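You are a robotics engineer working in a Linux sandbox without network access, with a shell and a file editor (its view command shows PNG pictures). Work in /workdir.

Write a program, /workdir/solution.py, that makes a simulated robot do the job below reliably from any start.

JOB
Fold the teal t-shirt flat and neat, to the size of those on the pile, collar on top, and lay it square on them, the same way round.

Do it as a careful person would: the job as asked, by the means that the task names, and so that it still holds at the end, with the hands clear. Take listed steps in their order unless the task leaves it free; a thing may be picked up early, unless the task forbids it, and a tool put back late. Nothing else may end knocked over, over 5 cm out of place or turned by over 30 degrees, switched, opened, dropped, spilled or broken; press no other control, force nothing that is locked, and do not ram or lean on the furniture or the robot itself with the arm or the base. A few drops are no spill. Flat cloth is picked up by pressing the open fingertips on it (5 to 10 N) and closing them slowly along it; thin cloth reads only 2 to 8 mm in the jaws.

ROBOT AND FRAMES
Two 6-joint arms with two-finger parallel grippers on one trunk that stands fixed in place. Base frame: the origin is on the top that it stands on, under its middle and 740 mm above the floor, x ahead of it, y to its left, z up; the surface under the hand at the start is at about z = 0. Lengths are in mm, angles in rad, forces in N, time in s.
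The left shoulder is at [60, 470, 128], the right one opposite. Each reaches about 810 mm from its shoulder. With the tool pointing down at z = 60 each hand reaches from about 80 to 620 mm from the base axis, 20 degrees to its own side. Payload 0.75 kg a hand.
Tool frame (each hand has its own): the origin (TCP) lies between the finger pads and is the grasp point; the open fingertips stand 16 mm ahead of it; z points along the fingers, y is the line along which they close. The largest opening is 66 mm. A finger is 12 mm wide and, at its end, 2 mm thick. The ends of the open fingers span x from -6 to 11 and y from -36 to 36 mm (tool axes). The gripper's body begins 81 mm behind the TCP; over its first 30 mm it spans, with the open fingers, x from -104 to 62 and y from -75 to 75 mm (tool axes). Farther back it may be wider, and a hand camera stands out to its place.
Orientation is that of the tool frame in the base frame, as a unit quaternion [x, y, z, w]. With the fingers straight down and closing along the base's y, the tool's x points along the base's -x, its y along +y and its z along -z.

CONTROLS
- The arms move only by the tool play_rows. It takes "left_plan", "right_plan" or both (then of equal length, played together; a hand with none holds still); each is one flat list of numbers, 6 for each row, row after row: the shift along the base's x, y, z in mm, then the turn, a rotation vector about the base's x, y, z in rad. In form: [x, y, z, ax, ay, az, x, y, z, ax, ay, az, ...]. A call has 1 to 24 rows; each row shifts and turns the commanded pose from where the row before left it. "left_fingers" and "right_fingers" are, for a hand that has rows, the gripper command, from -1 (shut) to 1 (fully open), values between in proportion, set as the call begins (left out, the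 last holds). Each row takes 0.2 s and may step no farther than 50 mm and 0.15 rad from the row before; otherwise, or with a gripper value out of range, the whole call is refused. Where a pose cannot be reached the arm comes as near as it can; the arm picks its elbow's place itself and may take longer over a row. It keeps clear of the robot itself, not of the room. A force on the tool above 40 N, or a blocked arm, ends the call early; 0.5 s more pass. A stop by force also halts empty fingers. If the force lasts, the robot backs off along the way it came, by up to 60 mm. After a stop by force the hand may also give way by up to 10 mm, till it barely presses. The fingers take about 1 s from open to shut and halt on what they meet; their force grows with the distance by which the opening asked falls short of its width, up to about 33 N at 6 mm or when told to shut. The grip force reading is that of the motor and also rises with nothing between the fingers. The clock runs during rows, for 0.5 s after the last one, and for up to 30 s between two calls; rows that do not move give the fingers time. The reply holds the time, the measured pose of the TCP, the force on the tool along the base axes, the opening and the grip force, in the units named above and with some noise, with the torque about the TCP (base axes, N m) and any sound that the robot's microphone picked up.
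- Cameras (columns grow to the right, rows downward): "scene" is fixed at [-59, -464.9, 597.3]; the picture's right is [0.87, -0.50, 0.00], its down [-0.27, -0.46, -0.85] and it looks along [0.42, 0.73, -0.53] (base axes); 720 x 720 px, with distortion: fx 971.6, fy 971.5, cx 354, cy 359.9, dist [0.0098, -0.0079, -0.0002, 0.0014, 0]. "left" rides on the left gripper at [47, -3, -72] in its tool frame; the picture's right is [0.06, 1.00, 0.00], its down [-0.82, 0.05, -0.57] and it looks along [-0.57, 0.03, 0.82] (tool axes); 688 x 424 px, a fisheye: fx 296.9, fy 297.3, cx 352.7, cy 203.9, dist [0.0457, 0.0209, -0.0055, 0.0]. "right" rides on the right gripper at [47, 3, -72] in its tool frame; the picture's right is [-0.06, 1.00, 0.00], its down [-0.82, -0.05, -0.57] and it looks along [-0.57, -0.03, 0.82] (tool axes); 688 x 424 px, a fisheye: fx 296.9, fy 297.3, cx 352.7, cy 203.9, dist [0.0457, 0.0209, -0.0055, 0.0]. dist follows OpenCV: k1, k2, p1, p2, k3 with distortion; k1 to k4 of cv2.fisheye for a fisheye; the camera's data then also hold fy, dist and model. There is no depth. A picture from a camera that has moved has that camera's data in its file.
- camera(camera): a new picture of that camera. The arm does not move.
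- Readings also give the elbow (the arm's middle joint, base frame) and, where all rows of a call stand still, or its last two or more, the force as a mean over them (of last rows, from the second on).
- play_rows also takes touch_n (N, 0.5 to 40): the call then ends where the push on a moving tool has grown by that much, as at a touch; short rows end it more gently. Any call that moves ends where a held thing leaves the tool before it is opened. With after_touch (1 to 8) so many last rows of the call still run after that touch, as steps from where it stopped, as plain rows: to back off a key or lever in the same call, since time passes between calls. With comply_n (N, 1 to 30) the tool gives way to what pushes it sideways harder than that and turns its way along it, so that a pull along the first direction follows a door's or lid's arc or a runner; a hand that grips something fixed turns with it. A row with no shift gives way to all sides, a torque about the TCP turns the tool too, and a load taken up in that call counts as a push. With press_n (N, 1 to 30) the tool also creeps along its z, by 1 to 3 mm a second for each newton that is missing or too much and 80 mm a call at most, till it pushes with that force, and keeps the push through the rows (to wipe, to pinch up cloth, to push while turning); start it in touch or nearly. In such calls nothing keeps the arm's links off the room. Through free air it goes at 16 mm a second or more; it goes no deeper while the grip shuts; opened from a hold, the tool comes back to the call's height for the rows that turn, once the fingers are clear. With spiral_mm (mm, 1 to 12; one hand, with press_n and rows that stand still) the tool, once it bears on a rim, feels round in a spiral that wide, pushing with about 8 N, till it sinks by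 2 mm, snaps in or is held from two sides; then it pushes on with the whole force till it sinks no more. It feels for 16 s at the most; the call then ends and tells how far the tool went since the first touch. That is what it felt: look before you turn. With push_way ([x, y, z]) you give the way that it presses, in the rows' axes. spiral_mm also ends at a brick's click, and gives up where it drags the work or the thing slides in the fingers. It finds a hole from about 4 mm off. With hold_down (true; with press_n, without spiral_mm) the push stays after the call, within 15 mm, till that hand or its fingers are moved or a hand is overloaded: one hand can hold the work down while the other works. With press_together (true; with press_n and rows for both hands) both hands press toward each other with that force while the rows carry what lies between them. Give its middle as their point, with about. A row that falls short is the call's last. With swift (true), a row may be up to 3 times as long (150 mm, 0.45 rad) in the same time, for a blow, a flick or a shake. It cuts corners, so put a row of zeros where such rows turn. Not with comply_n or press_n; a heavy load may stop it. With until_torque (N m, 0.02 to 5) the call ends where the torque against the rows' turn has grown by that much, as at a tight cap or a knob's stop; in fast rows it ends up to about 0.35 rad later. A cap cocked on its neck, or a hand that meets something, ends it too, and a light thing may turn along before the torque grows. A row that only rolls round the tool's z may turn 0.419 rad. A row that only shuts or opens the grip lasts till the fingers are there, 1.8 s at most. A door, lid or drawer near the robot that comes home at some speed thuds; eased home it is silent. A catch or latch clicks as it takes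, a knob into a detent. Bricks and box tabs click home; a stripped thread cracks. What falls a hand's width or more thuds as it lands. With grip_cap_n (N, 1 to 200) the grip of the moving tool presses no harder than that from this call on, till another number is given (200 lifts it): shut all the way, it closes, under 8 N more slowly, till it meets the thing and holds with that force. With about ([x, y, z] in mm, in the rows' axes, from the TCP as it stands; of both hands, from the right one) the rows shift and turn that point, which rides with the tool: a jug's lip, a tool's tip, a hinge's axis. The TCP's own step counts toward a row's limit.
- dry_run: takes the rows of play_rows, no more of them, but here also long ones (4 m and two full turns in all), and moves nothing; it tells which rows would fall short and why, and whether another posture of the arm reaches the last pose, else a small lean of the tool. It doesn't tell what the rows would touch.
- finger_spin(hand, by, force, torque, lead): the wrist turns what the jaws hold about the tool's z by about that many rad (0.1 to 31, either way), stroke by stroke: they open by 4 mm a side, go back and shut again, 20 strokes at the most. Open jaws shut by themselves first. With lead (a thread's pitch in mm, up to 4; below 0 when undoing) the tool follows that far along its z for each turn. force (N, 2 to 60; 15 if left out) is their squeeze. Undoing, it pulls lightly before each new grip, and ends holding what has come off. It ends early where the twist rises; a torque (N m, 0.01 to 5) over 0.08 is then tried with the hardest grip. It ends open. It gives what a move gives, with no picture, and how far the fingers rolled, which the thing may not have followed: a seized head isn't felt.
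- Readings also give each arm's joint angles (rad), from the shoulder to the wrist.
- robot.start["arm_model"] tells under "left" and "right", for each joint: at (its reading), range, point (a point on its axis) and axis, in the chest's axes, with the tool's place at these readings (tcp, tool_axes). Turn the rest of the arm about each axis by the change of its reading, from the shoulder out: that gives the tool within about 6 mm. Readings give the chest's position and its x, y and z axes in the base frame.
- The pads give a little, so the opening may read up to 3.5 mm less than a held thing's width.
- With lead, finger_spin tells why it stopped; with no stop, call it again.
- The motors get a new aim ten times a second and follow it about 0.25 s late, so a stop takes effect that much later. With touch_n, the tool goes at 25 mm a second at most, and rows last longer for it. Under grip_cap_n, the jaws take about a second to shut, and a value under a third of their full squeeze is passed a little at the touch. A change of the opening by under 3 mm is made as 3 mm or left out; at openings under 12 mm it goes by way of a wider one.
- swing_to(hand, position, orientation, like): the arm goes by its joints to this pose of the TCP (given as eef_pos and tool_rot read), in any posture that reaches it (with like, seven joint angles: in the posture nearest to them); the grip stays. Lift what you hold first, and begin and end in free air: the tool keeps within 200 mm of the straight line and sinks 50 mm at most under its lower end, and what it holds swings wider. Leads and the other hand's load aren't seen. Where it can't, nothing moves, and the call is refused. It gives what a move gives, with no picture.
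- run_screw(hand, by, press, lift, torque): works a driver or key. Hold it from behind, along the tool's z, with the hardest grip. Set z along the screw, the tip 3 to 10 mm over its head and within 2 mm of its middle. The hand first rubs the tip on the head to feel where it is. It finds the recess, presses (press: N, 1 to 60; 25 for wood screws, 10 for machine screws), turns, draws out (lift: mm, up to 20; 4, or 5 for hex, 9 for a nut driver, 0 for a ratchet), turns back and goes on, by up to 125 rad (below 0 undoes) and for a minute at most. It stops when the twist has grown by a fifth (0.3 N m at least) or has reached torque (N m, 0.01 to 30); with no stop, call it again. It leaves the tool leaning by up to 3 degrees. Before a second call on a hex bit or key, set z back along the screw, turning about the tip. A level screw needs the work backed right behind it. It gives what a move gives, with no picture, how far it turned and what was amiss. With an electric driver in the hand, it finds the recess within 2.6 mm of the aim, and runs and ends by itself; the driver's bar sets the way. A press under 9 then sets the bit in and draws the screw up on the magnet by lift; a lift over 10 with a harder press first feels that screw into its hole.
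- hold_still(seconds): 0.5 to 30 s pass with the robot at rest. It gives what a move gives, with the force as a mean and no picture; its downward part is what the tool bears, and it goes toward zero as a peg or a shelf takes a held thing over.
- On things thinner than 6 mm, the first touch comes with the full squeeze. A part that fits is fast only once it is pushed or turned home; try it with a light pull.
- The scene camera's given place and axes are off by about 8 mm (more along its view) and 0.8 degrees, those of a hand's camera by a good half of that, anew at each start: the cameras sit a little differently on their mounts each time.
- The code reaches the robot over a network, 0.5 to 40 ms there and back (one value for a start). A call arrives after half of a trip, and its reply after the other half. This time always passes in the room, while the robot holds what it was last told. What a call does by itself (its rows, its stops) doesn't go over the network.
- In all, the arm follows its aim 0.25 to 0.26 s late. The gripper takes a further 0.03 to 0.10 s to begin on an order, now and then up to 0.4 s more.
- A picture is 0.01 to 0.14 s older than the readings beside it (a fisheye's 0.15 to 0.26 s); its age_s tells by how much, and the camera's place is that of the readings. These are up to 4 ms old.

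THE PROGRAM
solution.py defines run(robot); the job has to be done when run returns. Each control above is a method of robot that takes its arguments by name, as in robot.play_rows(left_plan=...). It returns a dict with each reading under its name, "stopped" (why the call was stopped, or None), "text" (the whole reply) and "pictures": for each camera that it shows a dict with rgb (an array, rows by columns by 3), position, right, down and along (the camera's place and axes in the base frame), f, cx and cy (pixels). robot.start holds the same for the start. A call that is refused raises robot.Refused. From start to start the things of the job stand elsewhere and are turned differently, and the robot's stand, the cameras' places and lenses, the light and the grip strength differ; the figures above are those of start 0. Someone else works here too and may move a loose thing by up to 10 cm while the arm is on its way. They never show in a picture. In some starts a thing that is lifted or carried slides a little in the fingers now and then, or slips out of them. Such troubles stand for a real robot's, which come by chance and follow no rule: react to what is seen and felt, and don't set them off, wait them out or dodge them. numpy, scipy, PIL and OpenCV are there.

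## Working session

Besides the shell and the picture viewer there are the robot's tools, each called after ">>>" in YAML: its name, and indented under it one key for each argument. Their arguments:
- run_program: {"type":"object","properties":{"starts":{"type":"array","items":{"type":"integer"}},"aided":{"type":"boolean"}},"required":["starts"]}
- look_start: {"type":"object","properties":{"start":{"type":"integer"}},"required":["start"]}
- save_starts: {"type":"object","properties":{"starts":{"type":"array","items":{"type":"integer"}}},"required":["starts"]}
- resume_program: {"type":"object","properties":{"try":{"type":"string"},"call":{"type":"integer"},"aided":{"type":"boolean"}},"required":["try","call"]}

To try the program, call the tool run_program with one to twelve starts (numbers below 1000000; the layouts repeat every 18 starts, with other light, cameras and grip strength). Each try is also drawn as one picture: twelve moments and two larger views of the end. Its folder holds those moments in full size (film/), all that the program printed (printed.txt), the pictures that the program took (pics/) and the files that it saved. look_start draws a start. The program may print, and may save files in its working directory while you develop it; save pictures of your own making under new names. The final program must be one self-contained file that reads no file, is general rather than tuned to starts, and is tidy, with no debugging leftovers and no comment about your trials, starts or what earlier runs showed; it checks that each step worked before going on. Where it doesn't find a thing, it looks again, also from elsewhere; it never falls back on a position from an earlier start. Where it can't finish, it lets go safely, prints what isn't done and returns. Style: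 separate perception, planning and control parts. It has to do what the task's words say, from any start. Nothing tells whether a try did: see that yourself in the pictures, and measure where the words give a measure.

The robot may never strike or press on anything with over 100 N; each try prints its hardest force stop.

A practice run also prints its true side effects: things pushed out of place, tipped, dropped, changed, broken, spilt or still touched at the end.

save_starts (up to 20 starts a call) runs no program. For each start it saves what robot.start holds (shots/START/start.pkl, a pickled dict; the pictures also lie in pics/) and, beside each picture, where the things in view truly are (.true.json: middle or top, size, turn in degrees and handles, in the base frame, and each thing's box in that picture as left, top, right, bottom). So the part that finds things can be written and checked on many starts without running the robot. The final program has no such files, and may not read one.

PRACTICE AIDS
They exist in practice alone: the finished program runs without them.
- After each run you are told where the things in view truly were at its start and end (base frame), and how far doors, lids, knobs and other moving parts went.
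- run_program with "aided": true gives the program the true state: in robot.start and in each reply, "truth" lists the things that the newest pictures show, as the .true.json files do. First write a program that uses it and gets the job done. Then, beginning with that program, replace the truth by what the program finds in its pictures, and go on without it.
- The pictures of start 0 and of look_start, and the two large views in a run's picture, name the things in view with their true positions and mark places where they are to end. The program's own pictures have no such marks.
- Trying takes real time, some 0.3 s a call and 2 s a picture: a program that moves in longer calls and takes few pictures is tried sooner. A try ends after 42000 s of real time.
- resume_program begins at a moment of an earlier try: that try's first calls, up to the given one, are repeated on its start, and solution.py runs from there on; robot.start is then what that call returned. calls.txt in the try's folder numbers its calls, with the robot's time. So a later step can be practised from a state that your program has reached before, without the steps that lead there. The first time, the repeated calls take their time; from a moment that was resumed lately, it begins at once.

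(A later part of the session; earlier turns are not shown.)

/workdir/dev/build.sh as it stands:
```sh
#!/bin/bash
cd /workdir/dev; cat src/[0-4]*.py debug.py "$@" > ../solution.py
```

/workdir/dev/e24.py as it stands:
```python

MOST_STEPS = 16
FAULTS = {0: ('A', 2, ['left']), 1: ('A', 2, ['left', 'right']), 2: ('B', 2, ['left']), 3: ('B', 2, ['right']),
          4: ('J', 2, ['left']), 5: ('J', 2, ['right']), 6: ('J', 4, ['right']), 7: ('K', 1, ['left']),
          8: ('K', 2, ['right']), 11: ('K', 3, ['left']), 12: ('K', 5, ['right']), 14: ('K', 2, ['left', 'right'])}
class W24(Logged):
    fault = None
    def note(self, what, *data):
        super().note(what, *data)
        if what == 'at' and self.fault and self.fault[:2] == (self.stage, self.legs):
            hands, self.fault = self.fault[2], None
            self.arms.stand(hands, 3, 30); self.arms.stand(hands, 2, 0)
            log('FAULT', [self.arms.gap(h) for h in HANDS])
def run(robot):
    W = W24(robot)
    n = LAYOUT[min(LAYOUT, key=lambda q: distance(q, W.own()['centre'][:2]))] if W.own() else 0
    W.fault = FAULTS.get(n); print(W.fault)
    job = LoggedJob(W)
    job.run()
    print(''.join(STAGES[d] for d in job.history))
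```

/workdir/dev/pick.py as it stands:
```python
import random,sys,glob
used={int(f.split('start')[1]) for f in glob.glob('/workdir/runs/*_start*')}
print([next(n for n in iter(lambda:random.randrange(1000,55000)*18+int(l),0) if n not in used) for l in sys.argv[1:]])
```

```bash
cd /workdir/dev; cat src/40_control.py src/45_skills.py; cat debug.py
```

```text
# ---------------------------------------------------------------- control

MAX_ROWS = 24
MAX_SHIFT, MAX_TURN = 49.0, 0.148  # mm and rad in one row
MOST_MISS = 40.0  # by which a hand may end off its way
LEAST_BEND = 0.35  # rad; rows may fail to move an elbow that is straighter


def tracks_through(start, path, step, rest):
    """Each hand's poses, row by row, from start through path and for rest rows more."""
    tracks = {h: [pose] for h, pose in start.items()}
    for before, goal in zip([start] + path, path):
        count = 1
        for h, a in before.items():
            turn = math.radians(math.hypot(goal[h].yaw - a.yaw, distance(goal[h].tilt, a.tilt)))
            count = max(count, math.ceil(distance(goal[h].tip, a.tip) / step), math.ceil(1.15 * turn / MAX_TURN))
        for h, track in tracks.items():
            track += [before[h].blend(goal[h], (i + 1) / count) for i in range(count)]
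    for track in tracks.values():
        track[-1:] = [track[-2].blend(track[-1], 0.7)] + track[-1:] * (1 + rest)  # a short last row stops softly
    return tracks


def split_rows(rows):
    """Divides the rows (hand -> array) that are too long for the robot."""
    sizes = [np.linalg.norm(r.reshape(-1, 2, 3), axis=2) / [MAX_SHIFT, MAX_TURN] for r in rows.values()]
    parts = 1 + np.max(sizes, (0, 2)).astype(int)
    return {h: np.repeat(r / parts[:, None], parts, 0) for h, r in rows.items()}


class Arms:
    """Moves the hands in corrected coordinates: what the cameras showed to be wrong in the readings is taken out."""

    def __init__(self, robot):
        self.robot = robot
        self.reading = robot.start
        self.offsets = {h: np.zeros(6) for h in HANDS}

    def read_tool(self, hand):
        return np.array(self.reading[hand + '_eef_pos'], float), Rot.from_quat(self.reading[hand + '_tool_rot'])

    def pose(self, hand):
        tcp, tool = turn_joints(hand, *self.read_tool(hand), self.offsets[hand])
        return Pose.of(hand, tcp + TIP * tool.apply(UP), tool)

    def poses(self, hands=HANDS):
        return {h: self.pose(h) for h in hands}

    def miss(self, poses):
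        return max(distance(self.pose(h).tip, p.tip) for h, p in poses.items())

    def gap(self, hand):
        return self.reading[hand + '_finger_gap']

    def rows(self, hand, poses):
        tool = Rot.concatenate([p.rot for p in poses])
        tcp = np.array([p.tip for p in poses]) - TIP * tool.apply(UP)
        tcp, tool = turn_joints(hand, tcp, tool, -self.offsets[hand])
        tcp -= trailing(hand, tcp, tool.apply(UP), np.array(self.reading[hand + '_force']))
        return np.c_[np.diff(tcp, axis=0), (tool[1:] * tool[:-1].inv()).as_rotvec()]

    def command(self, control, **arguments):
        try:
            self.reading = control(**arguments)
        except self.robot.Refused as refusal:
            raise Trouble(f'a move was refused: {refusal}') from refusal
        if self.reading['stopped']:
            raise Trouble('a move was stopped: ' + self.reading['stopped'])

    def play(self, rows, opening=None, **how):
        """Plays rows (hand -> array) in as many calls as they need, up to a row that is out of reach."""
        if opening is not None:
            opening = opening if isinstance(opening, dict) else dict.fromkeys(rows, opening)
            how.update({h + '_fingers': 2 * opening[h] / FULL_OPENING - 1 for h in rows})
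        for first in range(0, len(next(iter(rows.values()))), MAX_ROWS):
            plans = {h + '_plan': r[first:first + MAX_ROWS].ravel().tolist() for h, r in rows.items()}
            self.command(self.robot.play_rows, **plans, **how)
            if 'out of reach' in self.reading['text']:
                break

    def follow(self, path, step=40.0, opening=None, rest=0):
        """Goes through path (a list of hand -> Pose), at most step mm a row; a pose out of reach is skipped."""
        for _ in range(3):
            tracks = tracks_through(self.poses(path[0]), path, step, rest)
            self.play(split_rows({h: self.rows(h, track) for h, track in tracks.items()}), opening)
            if self.miss(path[-1]) < MOST_MISS:
                return
            path = path[1 + np.argmin([self.miss(poses) for poses in path]):] or path[-1:]
        raise Trouble('a hand did not get to its place')

    def bend_elbow(self, hand):
        """Takes an arm that is nearly straight back a little: by its joints and by rows in turn, till it follows."""
        for attempt in range(5):
            joints, (tcp, tool) = self.reading[hand + '_joint angles'], self.read_tool(hand)
            if joints[3] > LEAST_BEND:
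                return
            inward = unit((SHOULDER[hand] - tcp) * [1, 1, 0])
            with suppress(Trouble):
                if attempt % 2:
                    self.play({hand: np.tile(np.r_[25 * inward, 0, 0, 0], (10, 1))})
                else:
                    self.command(self.robot.swing_to, hand=hand, position=(tcp + 90 * inward).tolist(),
                                 orientation=tool.as_quat().tolist(), like=list(joints))

    def stand(self, hands, rows, opening=None, **how):
        self.play({h: np.zeros((rows, 6)) for h in hands}, opening, **how)

    def picture(self, hand):
        return self.robot.camera(camera=hand)['pictures'][hand]


# ---------------------------------------------------------------- skills

CAMERA_FROM_TIP = np.array([47.0, 0.0, -88.0])
PARKED = {'left': ((300, 330, 260), 0, (0, 0)), 'right': ((300, -300, 250), 0, (0, 0))}  # fingertips, yaw, tilt
FIRST_LOOKS = [
    {'left': ((160, 170, 340), 0, (-8, 0)), 'right': ((120, -230, 340), 0, (-24, 8))},
    {'left': ((330, 140, 330), 0, (-16, 0)), 'right': ((340, -240, 290), 0, (-16, 0))},
    {'left': ((200, 40, 230), -20, (0, 0)), 'right': ((190, -330, 220), 20, (-8, 8))},
    {'left': ((210, 290, 280), -35, (0, 0)), 'right': ((220, -70, 270), 0, (-16, 0))}]
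SURVEY_LOOKS = [dict(PARKED, left=look) for look in (
    ((140, 160, 360), 0, (-8, -8)), ((290, 270, 360), 0, (-8, -8)), ((380, 90, 340), 0, (-8, -16)))]
ELSEWHERE = np.array([[0, 0, 0], [0, 30, 20], [-10, -15, 35]], float)  # shifts of the looks, one after each trouble
PRESS = {1: 6, 2: 7, 4: 9}  # N with which the fingertips take up so many layers
LEAST_GAP = {1: 0.9, 2: 3.25, 4: 5.0}  # the opening that tells of so many layers in the jaws
PAT = 8  # N with which the fingertips flatten cloth


class Worker:
    """Looks and handles cloth."""

    def __init__(self, robot):
        self.arms = Arms(robot)
        self.room = Room()
        self.mounts = {}
        self.shirt = None
        self.troubles = 0

    def note(self, what, *data):
        pass

    def raw_view(self, hand):
        return View.of(hand, self.arms.picture(hand), *self.arms.read_tool(hand))

    def view(self, hand):
        return self.mounts[hand].corrected(self.raw_view(hand))

    def travel(self, goal):
        for hand in goal:
            self.arms.bend_elbow(hand)
        self.arms.follow(plan_travel(self.room, self.arms.poses(goal), goal), 45, FULL_OPENING, rest=2)

    def take_post(self, look):
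        shift = ELSEWHERE[self.troubles % len(ELSEWHERE)]
        wish = {h: Pose(tip + shift, yaw, np.array(tilt, float)) for h, (tip, yaw, tilt) in look.items()}
        self.travel(plan_path(self.room, [wish])[0][0])

    def learn_room(self):
        """Looks from several places, learns the errors of cameras and arms, and finds the pile and the wall."""
        views = []
        for look in FIRST_LOOKS:
            self.take_post(look)
            views += [self.raw_view(h) for h in HANDS]
        self.note('first', views)
        self.mounts, places = adjust_mounts(views, {h: find_mount([v for v in views if v.hand == h]) for h in HANDS})
        self.arms.offsets = {h: mount.offsets for h, mount in self.mounts.items()}
        views = [self.mounts[v.hand].corrected(v) for v in views]
        self.room.wall = find_wall(draw_map(views, self.mounts, TABLE_CHART, self.room.table)) or self.room.wall
        rough = find_pile(views, self.mounts, places)
        self.room.pile = find_folded(self.look_at_pile(rough, rough.top), rough.top)

    def look_at_pile(self, pile, height):
        frame, views = pile.frame, []
        tilt = -20 * frame.ahead
        for ahead in (-45, 15, 75):
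            tip = np.r_[frame.point(ahead), height + 220] - rotation(frame.angle, tilt).apply(CAMERA_FROM_TIP)
            self.take_post(dict(PARKED, right=(tip, frame.angle, tilt)))
            views.append(self.view('right'))
        self.note('pile', views)
        return draw_map(views, self.mounts, Chart.around(frame, 460, 460, 1.0), height)

    def find_pile_again(self):
        pile = self.room.pile
        frame = find_chest(self.look_at_pile(pile, pile.top), pile)
        self.room.pile = frame and replace(pile, frame=frame)
        if not frame:
            raise Trouble('the pile is not where it was')

    def survey(self):
        """The loose shirt, seen from above by the left camera."""
        views = []
        for look in SURVEY_LOOKS:
            self.take_post(look)
            views.append(self.view('left'))
        self.note('survey', views)
        self.shirt = find_shirt(views, self.mounts, self.room, self.shirt)
        return self.shirt

    def aim(self, grasps):
        """The grasps as a close look shows them."""
        close = {h: draw_map([self.view(h)], self.mounts, Chart.around(Frame(g.point, 0.0), 180, 180, 1.0),
                             self.room.table + 4, self.room) for h, g in grasps.items()}
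        shifts, differences = zip(*(find_shift(self.shirt.map, close[h]) for h in grasps))
        self.note('aim', close, grasps, shifts, differences)
        if max(differences) < 0.15 and distance(shifts[0], shifts[-1]) < 28:
            for shift in sorted(shifts, key=np.linalg.norm):  # a slanting view adds a shift of its own
                with suppress(Trouble):
                    return {h: g.found_on(Shirt(close[h], close[h].cloth), shift) for h, g in grasps.items()}
        if not self.shirt.unmoved:
            raise Trouble('from close by, the shirt is not where it was seen')
        return grasps  # a second survey has borne them out; high cloth misleads the close look

    def pinch(self, grasps, poses):
        """Presses the open fingertips on the cloth and shuts them; harder and farther in where they took too little."""
        arms, hands = self.arms, list(grasps)
        openings = {h: g.opening for h, g in grasps.items()}
        for attempt, press in enumerate(np.linspace(max(PRESS[g.layers] for g in grasps.values()), 10, 3)):
            if attempt:
                arms.stand(hands, 1, openings)
            spots = {h: grasps[h].centre - 5 * attempt * grasps[h].outward for h in hands}
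            aims = {h: replace(poses[h], tip=np.r_[spot, self.room.table]) for h, spot in spots.items()}
            arms.follow([{h: p.moved(28 * UP) for h, p in aims.items()}], 25, openings, rest=1)
            arms.follow([{h: p.moved(10 * UP) for h, p in aims.items()}], 15)
            arms.stand(hands, 5, press_n=press, push_way=[0, 0, -1])
            self.note('pressed', aims)
            arms.stand(hands, 6, 0, press_n=press, push_way=[0, 0, -1])
            self.note('shut', aims)
            hands = [h for h in hands if arms.gap(h) < LEAST_GAP[grasps[h].layers]]
            if not hands:
                break
        if hands and self.troubles < 2:  # later on, any hold at all has to do
            raise Trouble(f'the {hands[0]} hand took up too little cloth')
        return arms.poses(grasps)

    def check_hold(self, hands):
        """If the shirt has left one hand in the air, the other one lays it down."""
        holding = [h for h in hands if self.arms.gap(h) >= LEAST_GAP[1]]
        if holding == hands:
            return
        if self.arms.pose(hands[0]).tip[2] < self.room.table + 55:
            raise Trouble('a hand holds no cloth')
        if holding:
            self.arms.follow(plan_trailing(self.room, self.arms.poses(), holding[0]), 30)
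        raise Slip('the shirt slipped out of a hand')

    def carry(self, legs):
        """Follows the legs (path, mm a row); if an arm is stopped, brings the cloth back the way it came."""
        way = []
        for path, step in legs:
            done, way = len(way), way + path
            try:
                self.arms.follow(path, step)
            except Trouble:
                reached = min(range(done, len(way)), key=lambda i: self.arms.miss(way[i]))
                self.arms.follow(way[max(reached - 1, 0)::-1], 28)
                raise
            self.note('at', path[-1])
            self.check_hold(list(path[-1]))
        if self.arms.miss(way[-1]) > 7:
            self.arms.follow(way[-1:], legs[-1][1])

    def let_go(self, hands, away):
        """Opens a little and draws the fingers off the cloth in the direction away (hand -> vector)."""
        self.arms.stand(hands, 1, 24)
        off = {h: p.moved(np.r_[away.get(h, (0, 0)), 12]) for h, p in self.arms.poses(hands).items()}
        clear = plan_path(self.room, [{h: p.drawn_back(30).moved(30 * UP) for h, p in off.items()}])[0]
        self.arms.follow([off] + clear, 20)

    def pat(self, patting):
        """Presses the cloth flat, spot by spot."""
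        self.take_post(PARKED)
        for poses in patting.poses:
            above = {h: p.moved(45 * UP) for h, p in poses.items()}
            if poses is patting.poses[0]:
                self.travel(above)
            self.arms.follow([above], 35, patting.opening)
            try:
                self.arms.follow([poses], 20)
                self.arms.stand(list(poses), 6, press_n=PAT, push_way=[0, 0, -1])
                self.note('pressed', poses)
            finally:
                self.arms.follow([above], 25)

    def handle(self, plan):
        """Carries out the plan, with the pinches aimed anew from close by."""
        handling, grasps = plan.handling, plan.handling.grasps
        self.note('plan', handling, plan.cost)
        if len(grasps) == 1:
            self.take_post(PARKED)
        self.travel({h: p.drawn_back(HOVER) for h, p in plan.pinch.items()})
        grasps = self.aim(grasps)
        try:
            pinched = self.pinch(grasps, plan.pinch)
            self.room.table = min(p.tip[2] for p in pinched.values()) - 1
            legs = [([spaced_like(poses, plan.pinch, pinched) for poses in path], step)
                    for path, (_, step) in zip(plan.paths, handling.legs)]
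            self.carry([([{h: p.moved(25 * UP) for h, p in pinched.items()}], 13)] + legs)
        finally:
            self.let_go(list(grasps), handling.away)

# ---------------------------------------------------------------- development only
import pickle, time, zlib
T0 = time.time()
LAYOUT = {(312,22):0,(338,93):1,(220,99):2,(220,106):3,(330,46):4,(225,177):5,(305,108):6,(219,73):7,(205,139):8,(335,42):9,(285,159):10,(327,42):11,(327,69):12,(286,-5):13,(317,104):14,(342,35):15,(266,68):16,(322,146):17}
def plain(o):
    if isinstance(o, Rot): return ('Rot', o.as_quat())
    if hasattr(o, '__dataclass_fields__'): return (type(o).__name__, {k: plain(getattr(o, k)) for k in o.__dataclass_fields__})
    if isinstance(o, dict): return {k: plain(v) for k, v in o.items()}
    if isinstance(o, (list, tuple)): return [plain(v) for v in o]
    return o
def log(*a):
    with open('log.txt', 'a') as f: print(*a, file=f)
np.set_printoptions(suppress=True, precision=1, linewidth=200)
STAGES = dict(stretch='A', flatten='B', fold='J', crease='C', stack='K', unstack='U', drag='D', trouble='!', slip='S', start='')
class LoggedJob(Job):
    def work_on_shirt(self):
        self.worker.stage = dict(stretch='B', flatten='J', fold='C', crease='K').get(self.history[-1], 'A')
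        super().work_on_shirt()
    def look_at_stack(self):
        self.worker.stage = 'Y' if self.worker.stage == 'Z' else 'Z'
        return super().look_at_stack()
def logged(name):
    f = globals()[name]
    def g(*a):
        r = f(*a); log('   ', name, np.round(r, 2)); return r
    globals()[name] = g
logged('stacking_error'); logged('strip_error')
class Logged(Worker):
    count = 0
    stage = ''
    truth = None
    def __init__(self, robot):
        super().__init__(robot)
        self.truth = robot.start.get('truth')
        def picture(hand):
            r = robot.camera(camera=hand)
            self.truth = r.get('truth')
            return r['pictures'][hand]
        self.arms.picture = picture
        play = self.arms.play
        rows = robot.play_rows
        class Proxy:
            start = robot.start
            def __getattr__(_, name): return getattr(robot, name)
            def play_rows(_, **k):
                r = rows(**k)
                with open('moves.pkl', 'ab') as f: pickle.dump((self.stage, k, {a: b for a, b in r.items() if a not in ('pictures', 'truth')}), f)
                return r
        with open('moves.pkl', 'ab') as f: pickle.dump(('start', {}, {a: b for a, b in robot.start.items() if a not in ('pictures', 'truth')}), f)
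        self.arms.robot = Proxy()
        def played(*a, **k):
            try: play(*a, **k)
            finally:
                for key, v in self.arms.reading.items():
                    if 'reach' in key or 'sound' in key or 'heard' in key: log('   !!', self.stage, self.arms.reading['t'], key[:30], str(v)[:110])
        self.arms.play = played
    def own(self):
        for t in self.truth or []:
            if 'own_corners' in t: return t
    def note(self, what, *data):
        a = self.arms
        s = f"{self.stage} {what} t={a.reading['t']} w={time.time()-T0:.0f}"
        if what in ('pressed', 'shut', 'lifted', 'at'):
            for h, p in data[0].items():
                q = a.pose(h)
                s += f" | {h[0]} {np.round(p.tip).astype(int)} e={q.tip - p.tip} yaw={q.yaw:.0f} tilt={np.round(q.tilt).astype(int)} g={a.gap(h)} F={np.round(a.reading[h+'_force']).astype(int)}"
            log(s)
            if what == 'shut': self.legs = 0
            if what == 'at':
                self.legs += 1
                if self.stage + str(self.legs) in getattr(self, 'scenes', ''): self.scene()
            return
        if what == 'plan': self.stage = STAGES[data[0].name]
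        if what == 'plan': return log(s, data[0].name, 'cost', round(data[1]), 'end', [np.round(w.tip) for w in data[0].legs[-1][0][-1].values()])
        if what == 'aim': s += f" shift={np.ravel(data[2])} differs={100 * np.array(data[3])}"
        t = self.own()
        if what in ('survey', 'scene') and t: s += f" open={t['lies_open']} top={t['top_z']} own={np.round(t['own_corners']).astype(int).tolist()} neck={t['neck']}"
        log(s)
        self.count += 1
        data = list(data)
        with open(f'{self.count:03d}_{self.stage}_{what}.pkl', 'wb') as f:
            f.write(zlib.compress(pickle.dumps(plain(dict(data=data, room=self.room, mounts=self.mounts, truth=self.truth))), 1))
    def scene(self):
        p = self.arms.picture('scene')
        cv2.imwrite(f'{self.count:03d}_{self.stage}_scene{self.arms.reading["t"]}.jpg', p['rgb'][..., ::-1])
        t = self.own()
        if t: log(self.stage, 'scene', f"top={t['top_z']} own={np.round(t['own_corners']).astype(int).tolist()} neck={t['neck']}")
```

```bash
cd /workdir/dev; ./build.sh e24.py; python3 pick.py 0 1 2 3 4 5 6 7 8 11 12 14; cat t68.py; ls /workdir/runs | tail -15; df -h /workdir | tail -1; free -g
```

```text
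[981846, 551665, 89624, 78465, 779134, 142601, 481722, 144745, 228590, 334595, 600690, 983138]
# surveys after the forced fault, with the aimed pinches
exec(open('/workdir/dev/core.py').read())
run=sys.argv[1]; ims=[]
ch=Chart.around(Frame(np.array([320.0,40.0]),0.0),620,760,2)
for s in sys.argv[2:]:
    D=f'/workdir/runs/{run}_start{s}'; L=open(D+'/log.txt').read().split('FAULT')[0]; n=L.count(' survey ')
    fs=sorted(glob.glob(D+'/[0-9]*.pkl'))
    for k,(i,f) in enumerate([(i,f) for i,f in enumerate(fs) if 'survey' in f]):
        if k<n: continue
        d=rec(f); m=survey_map(d,ch,False); t=own(d)
        pts=[(np.array(c[:2]),(0,255,255) if j<2 else (255,0,255)) for j,c in enumerate(t['own_corners'])] if t else []
        nx=fs[i+1] if i+1<len(fs) else ''
        im=show(m,pts,False,f"{s} {k} {nx.split('/')[-1][4:-4]} o{t['lies_open'] if t else ''}")
        for p,c in aimed([nx]):
            j=-ch.frame.local(p)/ch.cell; cv2.circle(im,(int(j[1]),int(j[0])),6,c,2)
        ims.append(im)
montage(ims,'/workdir/tmp/m.jpg',5,260)
035_start84733
035_start947507
035_start961702
036_start112778
036_start134078
036_start466419
036_start546050
036_start630925
036_start638029
036_start693634
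036_start894378
036_start907584
036_start939510
036_start972767
036_start978971
/dev/vda        252G  9.7G   72G  12% /
               total        used        free      shared  buff/cache   available
Mem:               3           0           3           0           0           3
Swap:              0           0           0
```

>>> run_program:
  starts: [981846,551665,89624,78465,779134,142601,481722,144745,228590,334595,600690,983138]
  aided: true

```text
start 981846: the program ran to its end; ended at 795 s after 392 calls; force stops 1, the hardest at 55 N; side effects: none; picture: runs/037_start981846/film.png
truly, at the start (base frame, mm): teal t-shirt middle [312.0, 22.0, 24.0], its own corners (two of the hem, then the upper outer ends) [[281.0, 36.0, 1.0], [272.0, 12.0, 1.0], [329.0, -67.0, 1.0], [214.0, 90.0, 1.0]], the middle of its top edge [322.0, 68.0, 1.0], 25% lying open; folded teal t-shirt middle [137.0, -228.0, 49.0]; folded teal t-shirt middle [143.0, -226.0, 29.0]; folded teal t-shirt middle [135.0, -223.0, 9.0]; lint roller middle [503.0, 507.0, 25.0], turned -78.0 degrees
truly, at the end (base frame, mm): teal t-shirt middle [120.0, -230.0, 60.0], its own corners (two of the hem, then the upper outer ends) [[217.0, -145.0, 70.0], [206.0, -228.0, 58.0], [119.0, -170.0, 62.0], [126.0, -295.0, 58.0]], the middle of its top edge [214.0, -169.0, 62.0], 25% lying open; folded teal t-shirt middle [129.0, -231.0, 40.0]; folded teal t-shirt middle [140.0, -228.0, 24.0]; folded teal t-shirt middle [133.0, -224.0, 8.0]; sticky notes middle [565.0, -501.0, 5.0], turned -95.0 degrees
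('A', 2, ['left'])
Trouble: the shirt slipped out of a hand
Trouble: a move was stopped: stopped in row 3 (right hand): the force on the tool passed its limit at 55 N (the readings are from after the stop); the commanded pose is now the measured one
Done.
SABB!BBBBBJCK

start 551665: the program ran to its end; ended at 545 s after 287 calls; force stops 0; side effects: none; picture: runs/037_start551665/film.png
truly, at the start (base frame, mm): teal t-shirt middle [338.0, 93.0, 20.0], its own corners (two of the hem, then the upper outer ends) [[315.0, 118.0, -3.0], [298.0, 100.0, -3.0], [320.0, 5.0, -4.0], [275.0, 194.0, -4.0]], the middle of its top edge [366.0, 133.0, -3.0], 25% lying open; folded teal t-shirt middle [158.0, -179.0, 44.0]; folded teal t-shirt middle [164.0, -180.0, 24.0]; folded teal t-shirt middle [157.0, -175.0, 5.0]
truly, at the end (base frame, mm): teal t-shirt middle [149.0, -182.0, 55.0], its own corners (two of the hem, then the upper outer ends) [[252.0, -133.0, 58.0], [259.0, -231.0, 57.0], [193.0, -142.0, 54.0], [193.0, -177.0, 50.0]], the middle of its top edge [251.0, -185.0, 59.0], 26% lying open; folded teal t-shirt middle [156.0, -179.0, 36.0]; folded teal t-shirt middle [163.0, -180.0, 20.0]; folded teal t-shirt middle [157.0, -175.0, 3.0]; sticky notes middle [489.0, -498.0, 0.0], turned -103.0 degrees
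('A', 2, ['left', 'right'])
Trouble: the shirt slipped out of a hand
Trouble: a hand holds no cloth
Trouble: a hand holds no cloth
Done.
S!!ABJCK

start 89624: the program ran to its end; ended at 494 s after 260 calls; force stops 0; side effects: none; picture: runs/037_start89624/film.png
truly, at the start (base frame, mm): teal t-shirt middle [220.0, 99.0, 19.0], its own corners (two of the hem, then the upper outer ends) [[187.0, 108.0, -5.0], [182.0, 83.0, -5.0], [250.0, 14.0, -5.0], [113.0, 152.0, -5.0]], the middle of its top edge [223.0, 147.0, -5.0], 25% lying open; folded teal t-shirt middle [119.0, -206.0, 43.0]; folded teal t-shirt middle [125.0, -204.0, 23.0]; folded teal t-shirt middle [117.0, -201.0, 3.0]; lint roller middle [466.0, 535.0, 19.0], turned -76.0 degrees
truly, at the end (base frame, mm): teal t-shirt middle [110.0, -211.0, 56.0], its own corners (two of the hem, then the upper outer ends) [[193.0, -153.0, 57.0], [205.0, -235.0, 50.0], [118.0, -146.0, 59.0], [155.0, -251.0, 57.0]], the middle of its top edge [213.0, -157.0, 54.0], 26% lying open; folded teal t-shirt middle [115.0, -208.0, 37.0]; folded teal t-shirt middle [123.0, -205.0, 20.0]; folded teal t-shirt middle [116.0, -201.0, 2.0]; sticky notes middle [567.0, -470.0, -1.0], turned -93.0 degrees
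('B', 2, ['left'])
Trouble: the shirt slipped out of a hand
Done.
ASABJCK

start 78465: the program ran to its end; ended at 737 s after 347 calls; force stops 0; side effects: none; picture: runs/037_start78465/film.png
truly, at the start (base frame, mm): teal t-shirt middle [220.0, 105.0, 19.0], its own corners (two of the hem, then the upper outer ends) [[186.0, 105.0, -4.0], [188.0, 80.0, -4.0], [274.0, 33.0, -5.0], [102.0, 125.0, -5.0]], the middle of its top edge [209.0, 152.0, -4.0], 25% lying open; folded teal t-shirt middle [153.0, -257.0, 43.0]; folded teal t-shirt middle [159.0, -260.0, 23.0]; folded teal t-shirt middle [155.0, -252.0, 4.0]; lint roller middle [439.0, 562.0, 20.0], turned -75.0 degrees
truly, at the end (base frame, mm): teal t-shirt middle [202.0, 8.0, 4.0], its own corners (two of the hem, then the upper outer ends) [[91.0, 238.0, 6.0], [270.0, 139.0, 6.0], [361.0, -123.0, 2.0], [149.0, -22.0, -5.0]], the middle of its top edge [165.0, -121.0, 8.0], 59% lying open; folded teal t-shirt middle [153.0, -257.0, 43.0]; folded teal t-shirt middle [159.0, -260.0, 23.0]; folded teal t-shirt middle [155.0, -252.0, 4.0]; lint roller middle [439.0, 562.0, 20.0], turned -75.0 degrees; sticky notes middle [560.0, -441.0, -1.0], turned -92.0 degrees
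('B', 2, ['right'])
Trouble: the shirt slipped out of a hand
Not done: the shirt is not folded and on the pile.
ASABBBBBBBBBBBB

start 779134: the program ran to its end; ended at 596 s after 304 calls; force stops 0; side effects: none; picture: runs/037_start779134/film.png
truly, at the start (base frame, mm): teal t-shirt middle [330.0, 46.0, 23.0], its own corners (two of the hem, then the upper outer ends) [[301.0, 64.0, -1.0], [290.0, 41.0, -1.0], [338.0, -44.0, -1.0], [241.0, 125.0, -1.0]], the middle of its top edge [346.0, 91.0, -1.0], 25% lying open; folded teal t-shirt middle [182.0, -222.0, 47.0]; folded teal t-shirt middle [188.0, -221.0, 27.0]; folded teal t-shirt middle [181.0, -218.0, 7.0]
truly, at the end (base frame, mm): teal t-shirt middle [168.0, -223.0, 58.0], its own corners (two of the hem, then the upper outer ends) [[270.0, -156.0, 64.0], [294.0, -249.0, 63.0], [185.0, -159.0, 58.0], [195.0, -290.0, 60.0]], the middle of its top edge [266.0, -180.0, 65.0], 26% lying open; folded teal t-shirt middle [177.0, -224.0, 40.0]; folded teal t-shirt middle [186.0, -222.0, 24.0]; folded teal t-shirt middle [180.0, -218.0, 7.0]; sticky notes middle [448.0, -517.0, 3.0], turned -108.0 degrees
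('J', 2, ['left'])
Trouble: the shirt slipped out of a hand
Done.
ABSABBJCK

start 142601: the program ran to its end; ended at 791 s after 397 calls; force stops 0; side effects: none; picture: runs/037_start142601/film.png
truly, at the start (base frame, mm): teal t-shirt middle [225.0, 177.0, 17.0], its own corners (two of the hem, then the upper outer ends) [[192.0, 184.0, -6.0], [188.0, 159.0, -6.0], [261.0, 93.0, -7.0], [116.0, 224.0, -7.0]], the middle of its top edge [226.0, 224.0, -7.0], 25% lying open; sticky notes middle [551.0, -374.0, -3.0], turned -94.0 degrees; folded teal t-shirt middle [213.0, -156.0, 41.0]; folded teal t-shirt middle [218.0, -153.0, 21.0]; folded teal t-shirt middle [210.0, -153.0, 2.0]; lint roller middle [471.0, 633.0, 18.0], turned -77.0 degrees
truly, at the end (base frame, mm): teal t-shirt middle [203.0, -158.0, 54.0], its own corners (two of the hem, then the upper outer ends) [[250.0, -64.0, 53.0], [285.0, -143.0, 56.0], [194.0, -92.0, 59.0], [269.0, -167.0, 53.0]], the middle of its top edge [296.0, -96.0, 52.0], 26% lying open; folded teal t-shirt middle [211.0, -157.0, 35.0]; folded teal t-shirt middle [218.0, -153.0, 18.0]; folded teal t-shirt middle [210.0, -153.0, 1.0]; sticky notes middle [551.0, -374.0, -3.0], turned -94.0 degrees; lint roller middle [471.0, 633.0, 18.0], turned -77.0 degrees
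('J', 2, ['right'])
Trouble: the shirt slipped out of a hand
Done.
ABSABBBBBBJCK

start 481722: the program ran to its end; ended at 789 s after 347 calls; force stops 1, the hardest at 40 N; side effects: none; picture: runs/037_start481722/film.png
truly, at the start (base frame, mm): teal t-shirt middle [305.0, 108.0, 24.0], its own corners (two of the hem, then the upper outer ends) [[279.0, 130.0, 1.0], [264.0, 109.0, 1.0], [297.0, 17.0, 0.0], [230.0, 200.0, 0.0]], the middle of its top edge [327.0, 150.0, 1.0], 25% lying open; folded teal t-shirt middle [103.0, -166.0, 48.0]; folded teal t-shirt middle [109.0, -166.0, 28.0]; folded teal t-shirt middle [102.0, -161.0, 9.0]; lint roller middle [495.0, 583.0, 25.0], turned -81.0 degrees
truly, at the end (base frame, mm): teal t-shirt middle [247.0, 178.0, 9.0], its own corners (two of the hem, then the upper outer ends) [[353.0, 17.0, 1.0], [453.0, 207.0, 2.0], [274.0, 319.0, 8.0], [73.0, 113.0, 15.0]], the middle of its top edge [199.0, 275.0, 22.0], 61% lying open; folded teal t-shirt middle [103.0, -166.0, 48.0]; folded teal t-shirt middle [109.0, -166.0, 28.0]; folded teal t-shirt middle [102.0, -161.0, 9.0]; sticky notes middle [507.0, -427.0, 4.0], turned -98.0 degrees; lint roller middle [495.0, 583.0, 25.0], turned -81.0 degrees
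('J', 4, ['right'])
Trouble: the shirt slipped out of a hand
Trouble: a move was stopped: stopped in row 12 (left hand): the force on the tool passed its limit at 40 N (the readings are from after the stop); the commanded pose is now the measured one
Not done: the shirt is not folded and on the pile.
ABSABBBBBJA!ABB

start 144745: the program ran to its end; ended at 401 s after 214 calls; force stops 0; side effects: none; picture: runs/037_start144745/film.png
truly, at the start (base frame, mm): teal t-shirt middle [219.0, 73.0, 22.0], its own corners (two of the hem, then the upper outer ends) [[196.0, 98.0, -2.0], [179.0, 79.0, -2.0], [201.0, -16.0, -2.0], [156.0, 173.0, -2.0]], the middle of its top edge [247.0, 112.0, -2.0], 25% lying open; folded teal t-shirt middle [202.0, -238.0, 46.0]; folded teal t-shirt middle [208.0, -238.0, 26.0]; folded teal t-shirt middle [201.0, -233.0, 6.0]; lint roller middle [472.0, 559.0, 22.0], turned -78.0 degrees
truly, at the end (base frame, mm): teal t-shirt middle [196.0, -238.0, 59.0], its own corners (two of the hem, then the upper outer ends) [[286.0, -203.0, 58.0], [308.0, -264.0, 59.0], [231.0, -181.0, 64.0], [247.0, -243.0, 56.0]], the middle of its top edge [309.0, -233.0, 56.0], 26% lying open; folded teal t-shirt middle [199.0, -239.0, 40.0]; folded teal t-shirt middle [207.0, -238.0, 23.0]; folded teal t-shirt middle [201.0, -233.0, 5.0]; lint roller middle [472.0, 559.0, 22.0], turned -78.0 degrees; sticky notes middle [534.0, -449.0, 2.0], turned -95.0 degrees
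('K', 1, ['left'])
Done.
ABJCK

start 228590: the program ran to its end; ended at 808 s after 379 calls; force stops 0; side effects: none; picture: runs/037_start228590/film.png
truly, at the start (base frame, mm): teal t-shirt middle [205.0, 139.0, 19.0], its own corners (two of the hem, then the upper outer ends) [[174.0, 154.0, -4.0], [165.0, 131.0, -4.0], [219.0, 49.0, -5.0], [110.0, 211.0, -5.0]], the middle of its top edge [217.0, 185.0, -4.0], 25% lying open; sticky notes middle [572.0, -338.0, -1.0], turned -88.0 degrees; lint roller middle [379.0, 654.0, 20.0], turned -71.0 degrees; folded teal t-shirt middle [134.0, -185.0, 43.0]; folded teal t-shirt middle [140.0, -185.0, 23.0]; folded teal t-shirt middle [133.0, -180.0, 4.0]
truly, at the end (base frame, mm): teal t-shirt middle [290.0, 90.0, 1.0], its own corners (two of the hem, then the upper outer ends) [[479.0, 266.0, 11.0], [483.0, 46.0, -4.0], [278.0, -136.0, 7.0], [135.0, 294.0, 0.0]], the middle of its top edge [94.0, 44.0, 3.0], 87% lying open; folded teal t-shirt middle [134.0, -185.0, 43.0]; folded teal t-shirt middle [140.0, -185.0, 23.0]; folded teal t-shirt middle [133.0, -180.0, 4.0]; sticky notes middle [572.0, -338.0, -1.0], turned -88.0 degrees; lint roller middle [379.0, 654.0, 20.0], turned -71.0 degrees
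('K', 2, ['right'])
Trouble: the shirt slipped out of a hand
Trouble: the left hand took up too little cloth
Trouble: a hand holds no cloth
Not done: the shirt is not folded and on the pile.
ABJCS!ABBB!ABAB

start 334595: the program ran to its end; ended at 761 s after 370 calls; force stops 5, the hardest at 40 N; side effects: none; picture: runs/037_start334595/film.png
truly, at the start (base frame, mm): teal t-shirt middle [327.0, 42.0, 22.0], its own corners (two of the hem, then the upper outer ends) [[301.0, 64.0, -1.0], [286.0, 43.0, -1.0], [322.0, -48.0, -2.0], [250.0, 133.0, -2.0]], the middle of its top edge [349.0, 85.0, -1.0], 25% lying open; lint roller middle [592.0, 510.0, 23.0], turned -89.0 degrees; folded teal t-shirt middle [103.0, -193.0, 46.0]; folded teal t-shirt middle [109.0, -195.0, 26.0]; folded teal t-shirt middle [104.0, -188.0, 7.0]
truly, at the end (base frame, mm): teal t-shirt middle [380.0, 108.0, 4.0], its own corners (two of the hem, then the upper outer ends) [[492.0, 361.0, 22.0], [349.0, 163.0, -1.0], [483.0, -140.0, 14.0], [192.0, 231.0, 4.0]], the middle of its top edge [263.0, -17.0, -1.0], 67% lying open; folded teal t-shirt middle [103.0, -193.0, 46.0]; folded teal t-shirt middle [109.0, -195.0, 26.0]; folded teal t-shirt middle [104.0, -188.0, 7.0]; sticky notes middle [463.0, -492.0, 2.0], turned -106.0 degrees
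('K', 3, ['left'])
Trouble: the shirt slipped out of a hand
Trouble: the right hand took up too little cloth
Trouble: a move was stopped: stopped in row 3 (right hand): the force on the tool passed its limit at 40 N (the readings are from after the stop); the commanded pose is now the measured one
Trouble: a move was stopped: stopped in row 3 (right hand): the force on the tool passed its limit at 40 N (the readings are from after the stop); the commanded pose is now the measured one
Trouble: a move was stopped: stopped in row 4 (right hand): the force on the tool passed its limit at 40 N (the readings are from after the stop); the commanded pose is now the measured one
Trouble: a move was stopped: stopped in row 4 (right hand): the force on the tool passed its limit at 40 N (the readings are from after the stop); the commanded pose is now the measured one
Not done: the shirt is not folded and on the pile.
ABJCS!AABB!!!!A

start 600690: the program ran to its end; ended at 398 s after 218 calls; force stops 0; side effects: none; picture: runs/037_start600690/film.png
truly, at the start (base frame, mm): teal t-shirt middle [327.0, 69.0, 19.0], its own corners (two of the hem, then the upper outer ends) [[304.0, 94.0, -4.0], [287.0, 75.0, -4.0], [311.0, -20.0, -5.0], [261.0, 168.0, -5.0]], the middle of its top edge [354.0, 109.0, -4.0], 25% lying open; folded teal t-shirt middle [131.0, -211.0, 43.0]; folded teal t-shirt middle [136.0, -214.0, 23.0]; folded teal t-shirt middle [132.0, -207.0, 4.0]
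truly, at the end (base frame, mm): teal t-shirt middle [128.0, -201.0, 55.0], its own corners (two of the hem, then the upper outer ends) [[235.0, -195.0, 51.0], [194.0, -259.0, 54.0], [180.0, -154.0, 54.0], [148.0, -264.0, 54.0]], the middle of its top edge [237.0, -229.0, 54.0], 25% lying open; folded teal t-shirt middle [127.0, -209.0, 36.0]; folded teal t-shirt middle [135.0, -214.0, 20.0]; folded teal t-shirt middle [132.0, -207.0, 3.0]; sticky notes middle [417.0, -502.0, -1.0], turned -108.0 degrees
('K', 5, ['right'])
Done.
ABJCK

start 983138: the program ran to its end; ended at 732 s after 374 calls; force stops 0; side effects: none; picture: runs/037_start983138/film.png
truly, at the start (base frame, mm): teal t-shirt middle [317.0, 104.0, 15.0], its own corners (two of the hem, then the upper outer ends) [[284.0, 115.0, -8.0], [278.0, 90.0, -8.0], [343.0, 17.0, -8.0], [213.0, 162.0, -9.0]], the middle of its top edge [322.0, 151.0, -8.0], 25% lying open; folded teal t-shirt middle [186.0, -223.0, 39.0]; folded teal t-shirt middle [192.0, -222.0, 20.0]; folded teal t-shirt middle [185.0, -218.0, 0.0]
truly, at the end (base frame, mm): teal t-shirt middle [174.0, -220.0, 52.0], its own corners (two of the hem, then the upper outer ends) [[273.0, -179.0, 55.0], [292.0, -273.0, 54.0], [173.0, -155.0, 54.0], [217.0, -270.0, 53.0]], the middle of its top edge [283.0, -194.0, 52.0], 27% lying open; folded teal t-shirt middle [183.0, -223.0, 34.0]; folded teal t-shirt middle [191.0, -222.0, 17.0]; folded teal t-shirt middle [184.0, -218.0, -1.0]; lint roller middle [533.0, 557.0, 16.0], turned -83.0 degrees; sticky notes middle [520.0, -452.0, -5.0], turned -100.0 degrees
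('K', 2, ['left', 'right'])
Trouble: the shirt slipped out of a hand
Done.
ABJCSABBJCK
```

```bash
cd /workdir/dev; python3 t68.py 037 78465 481722
```

```text
(no output)
```

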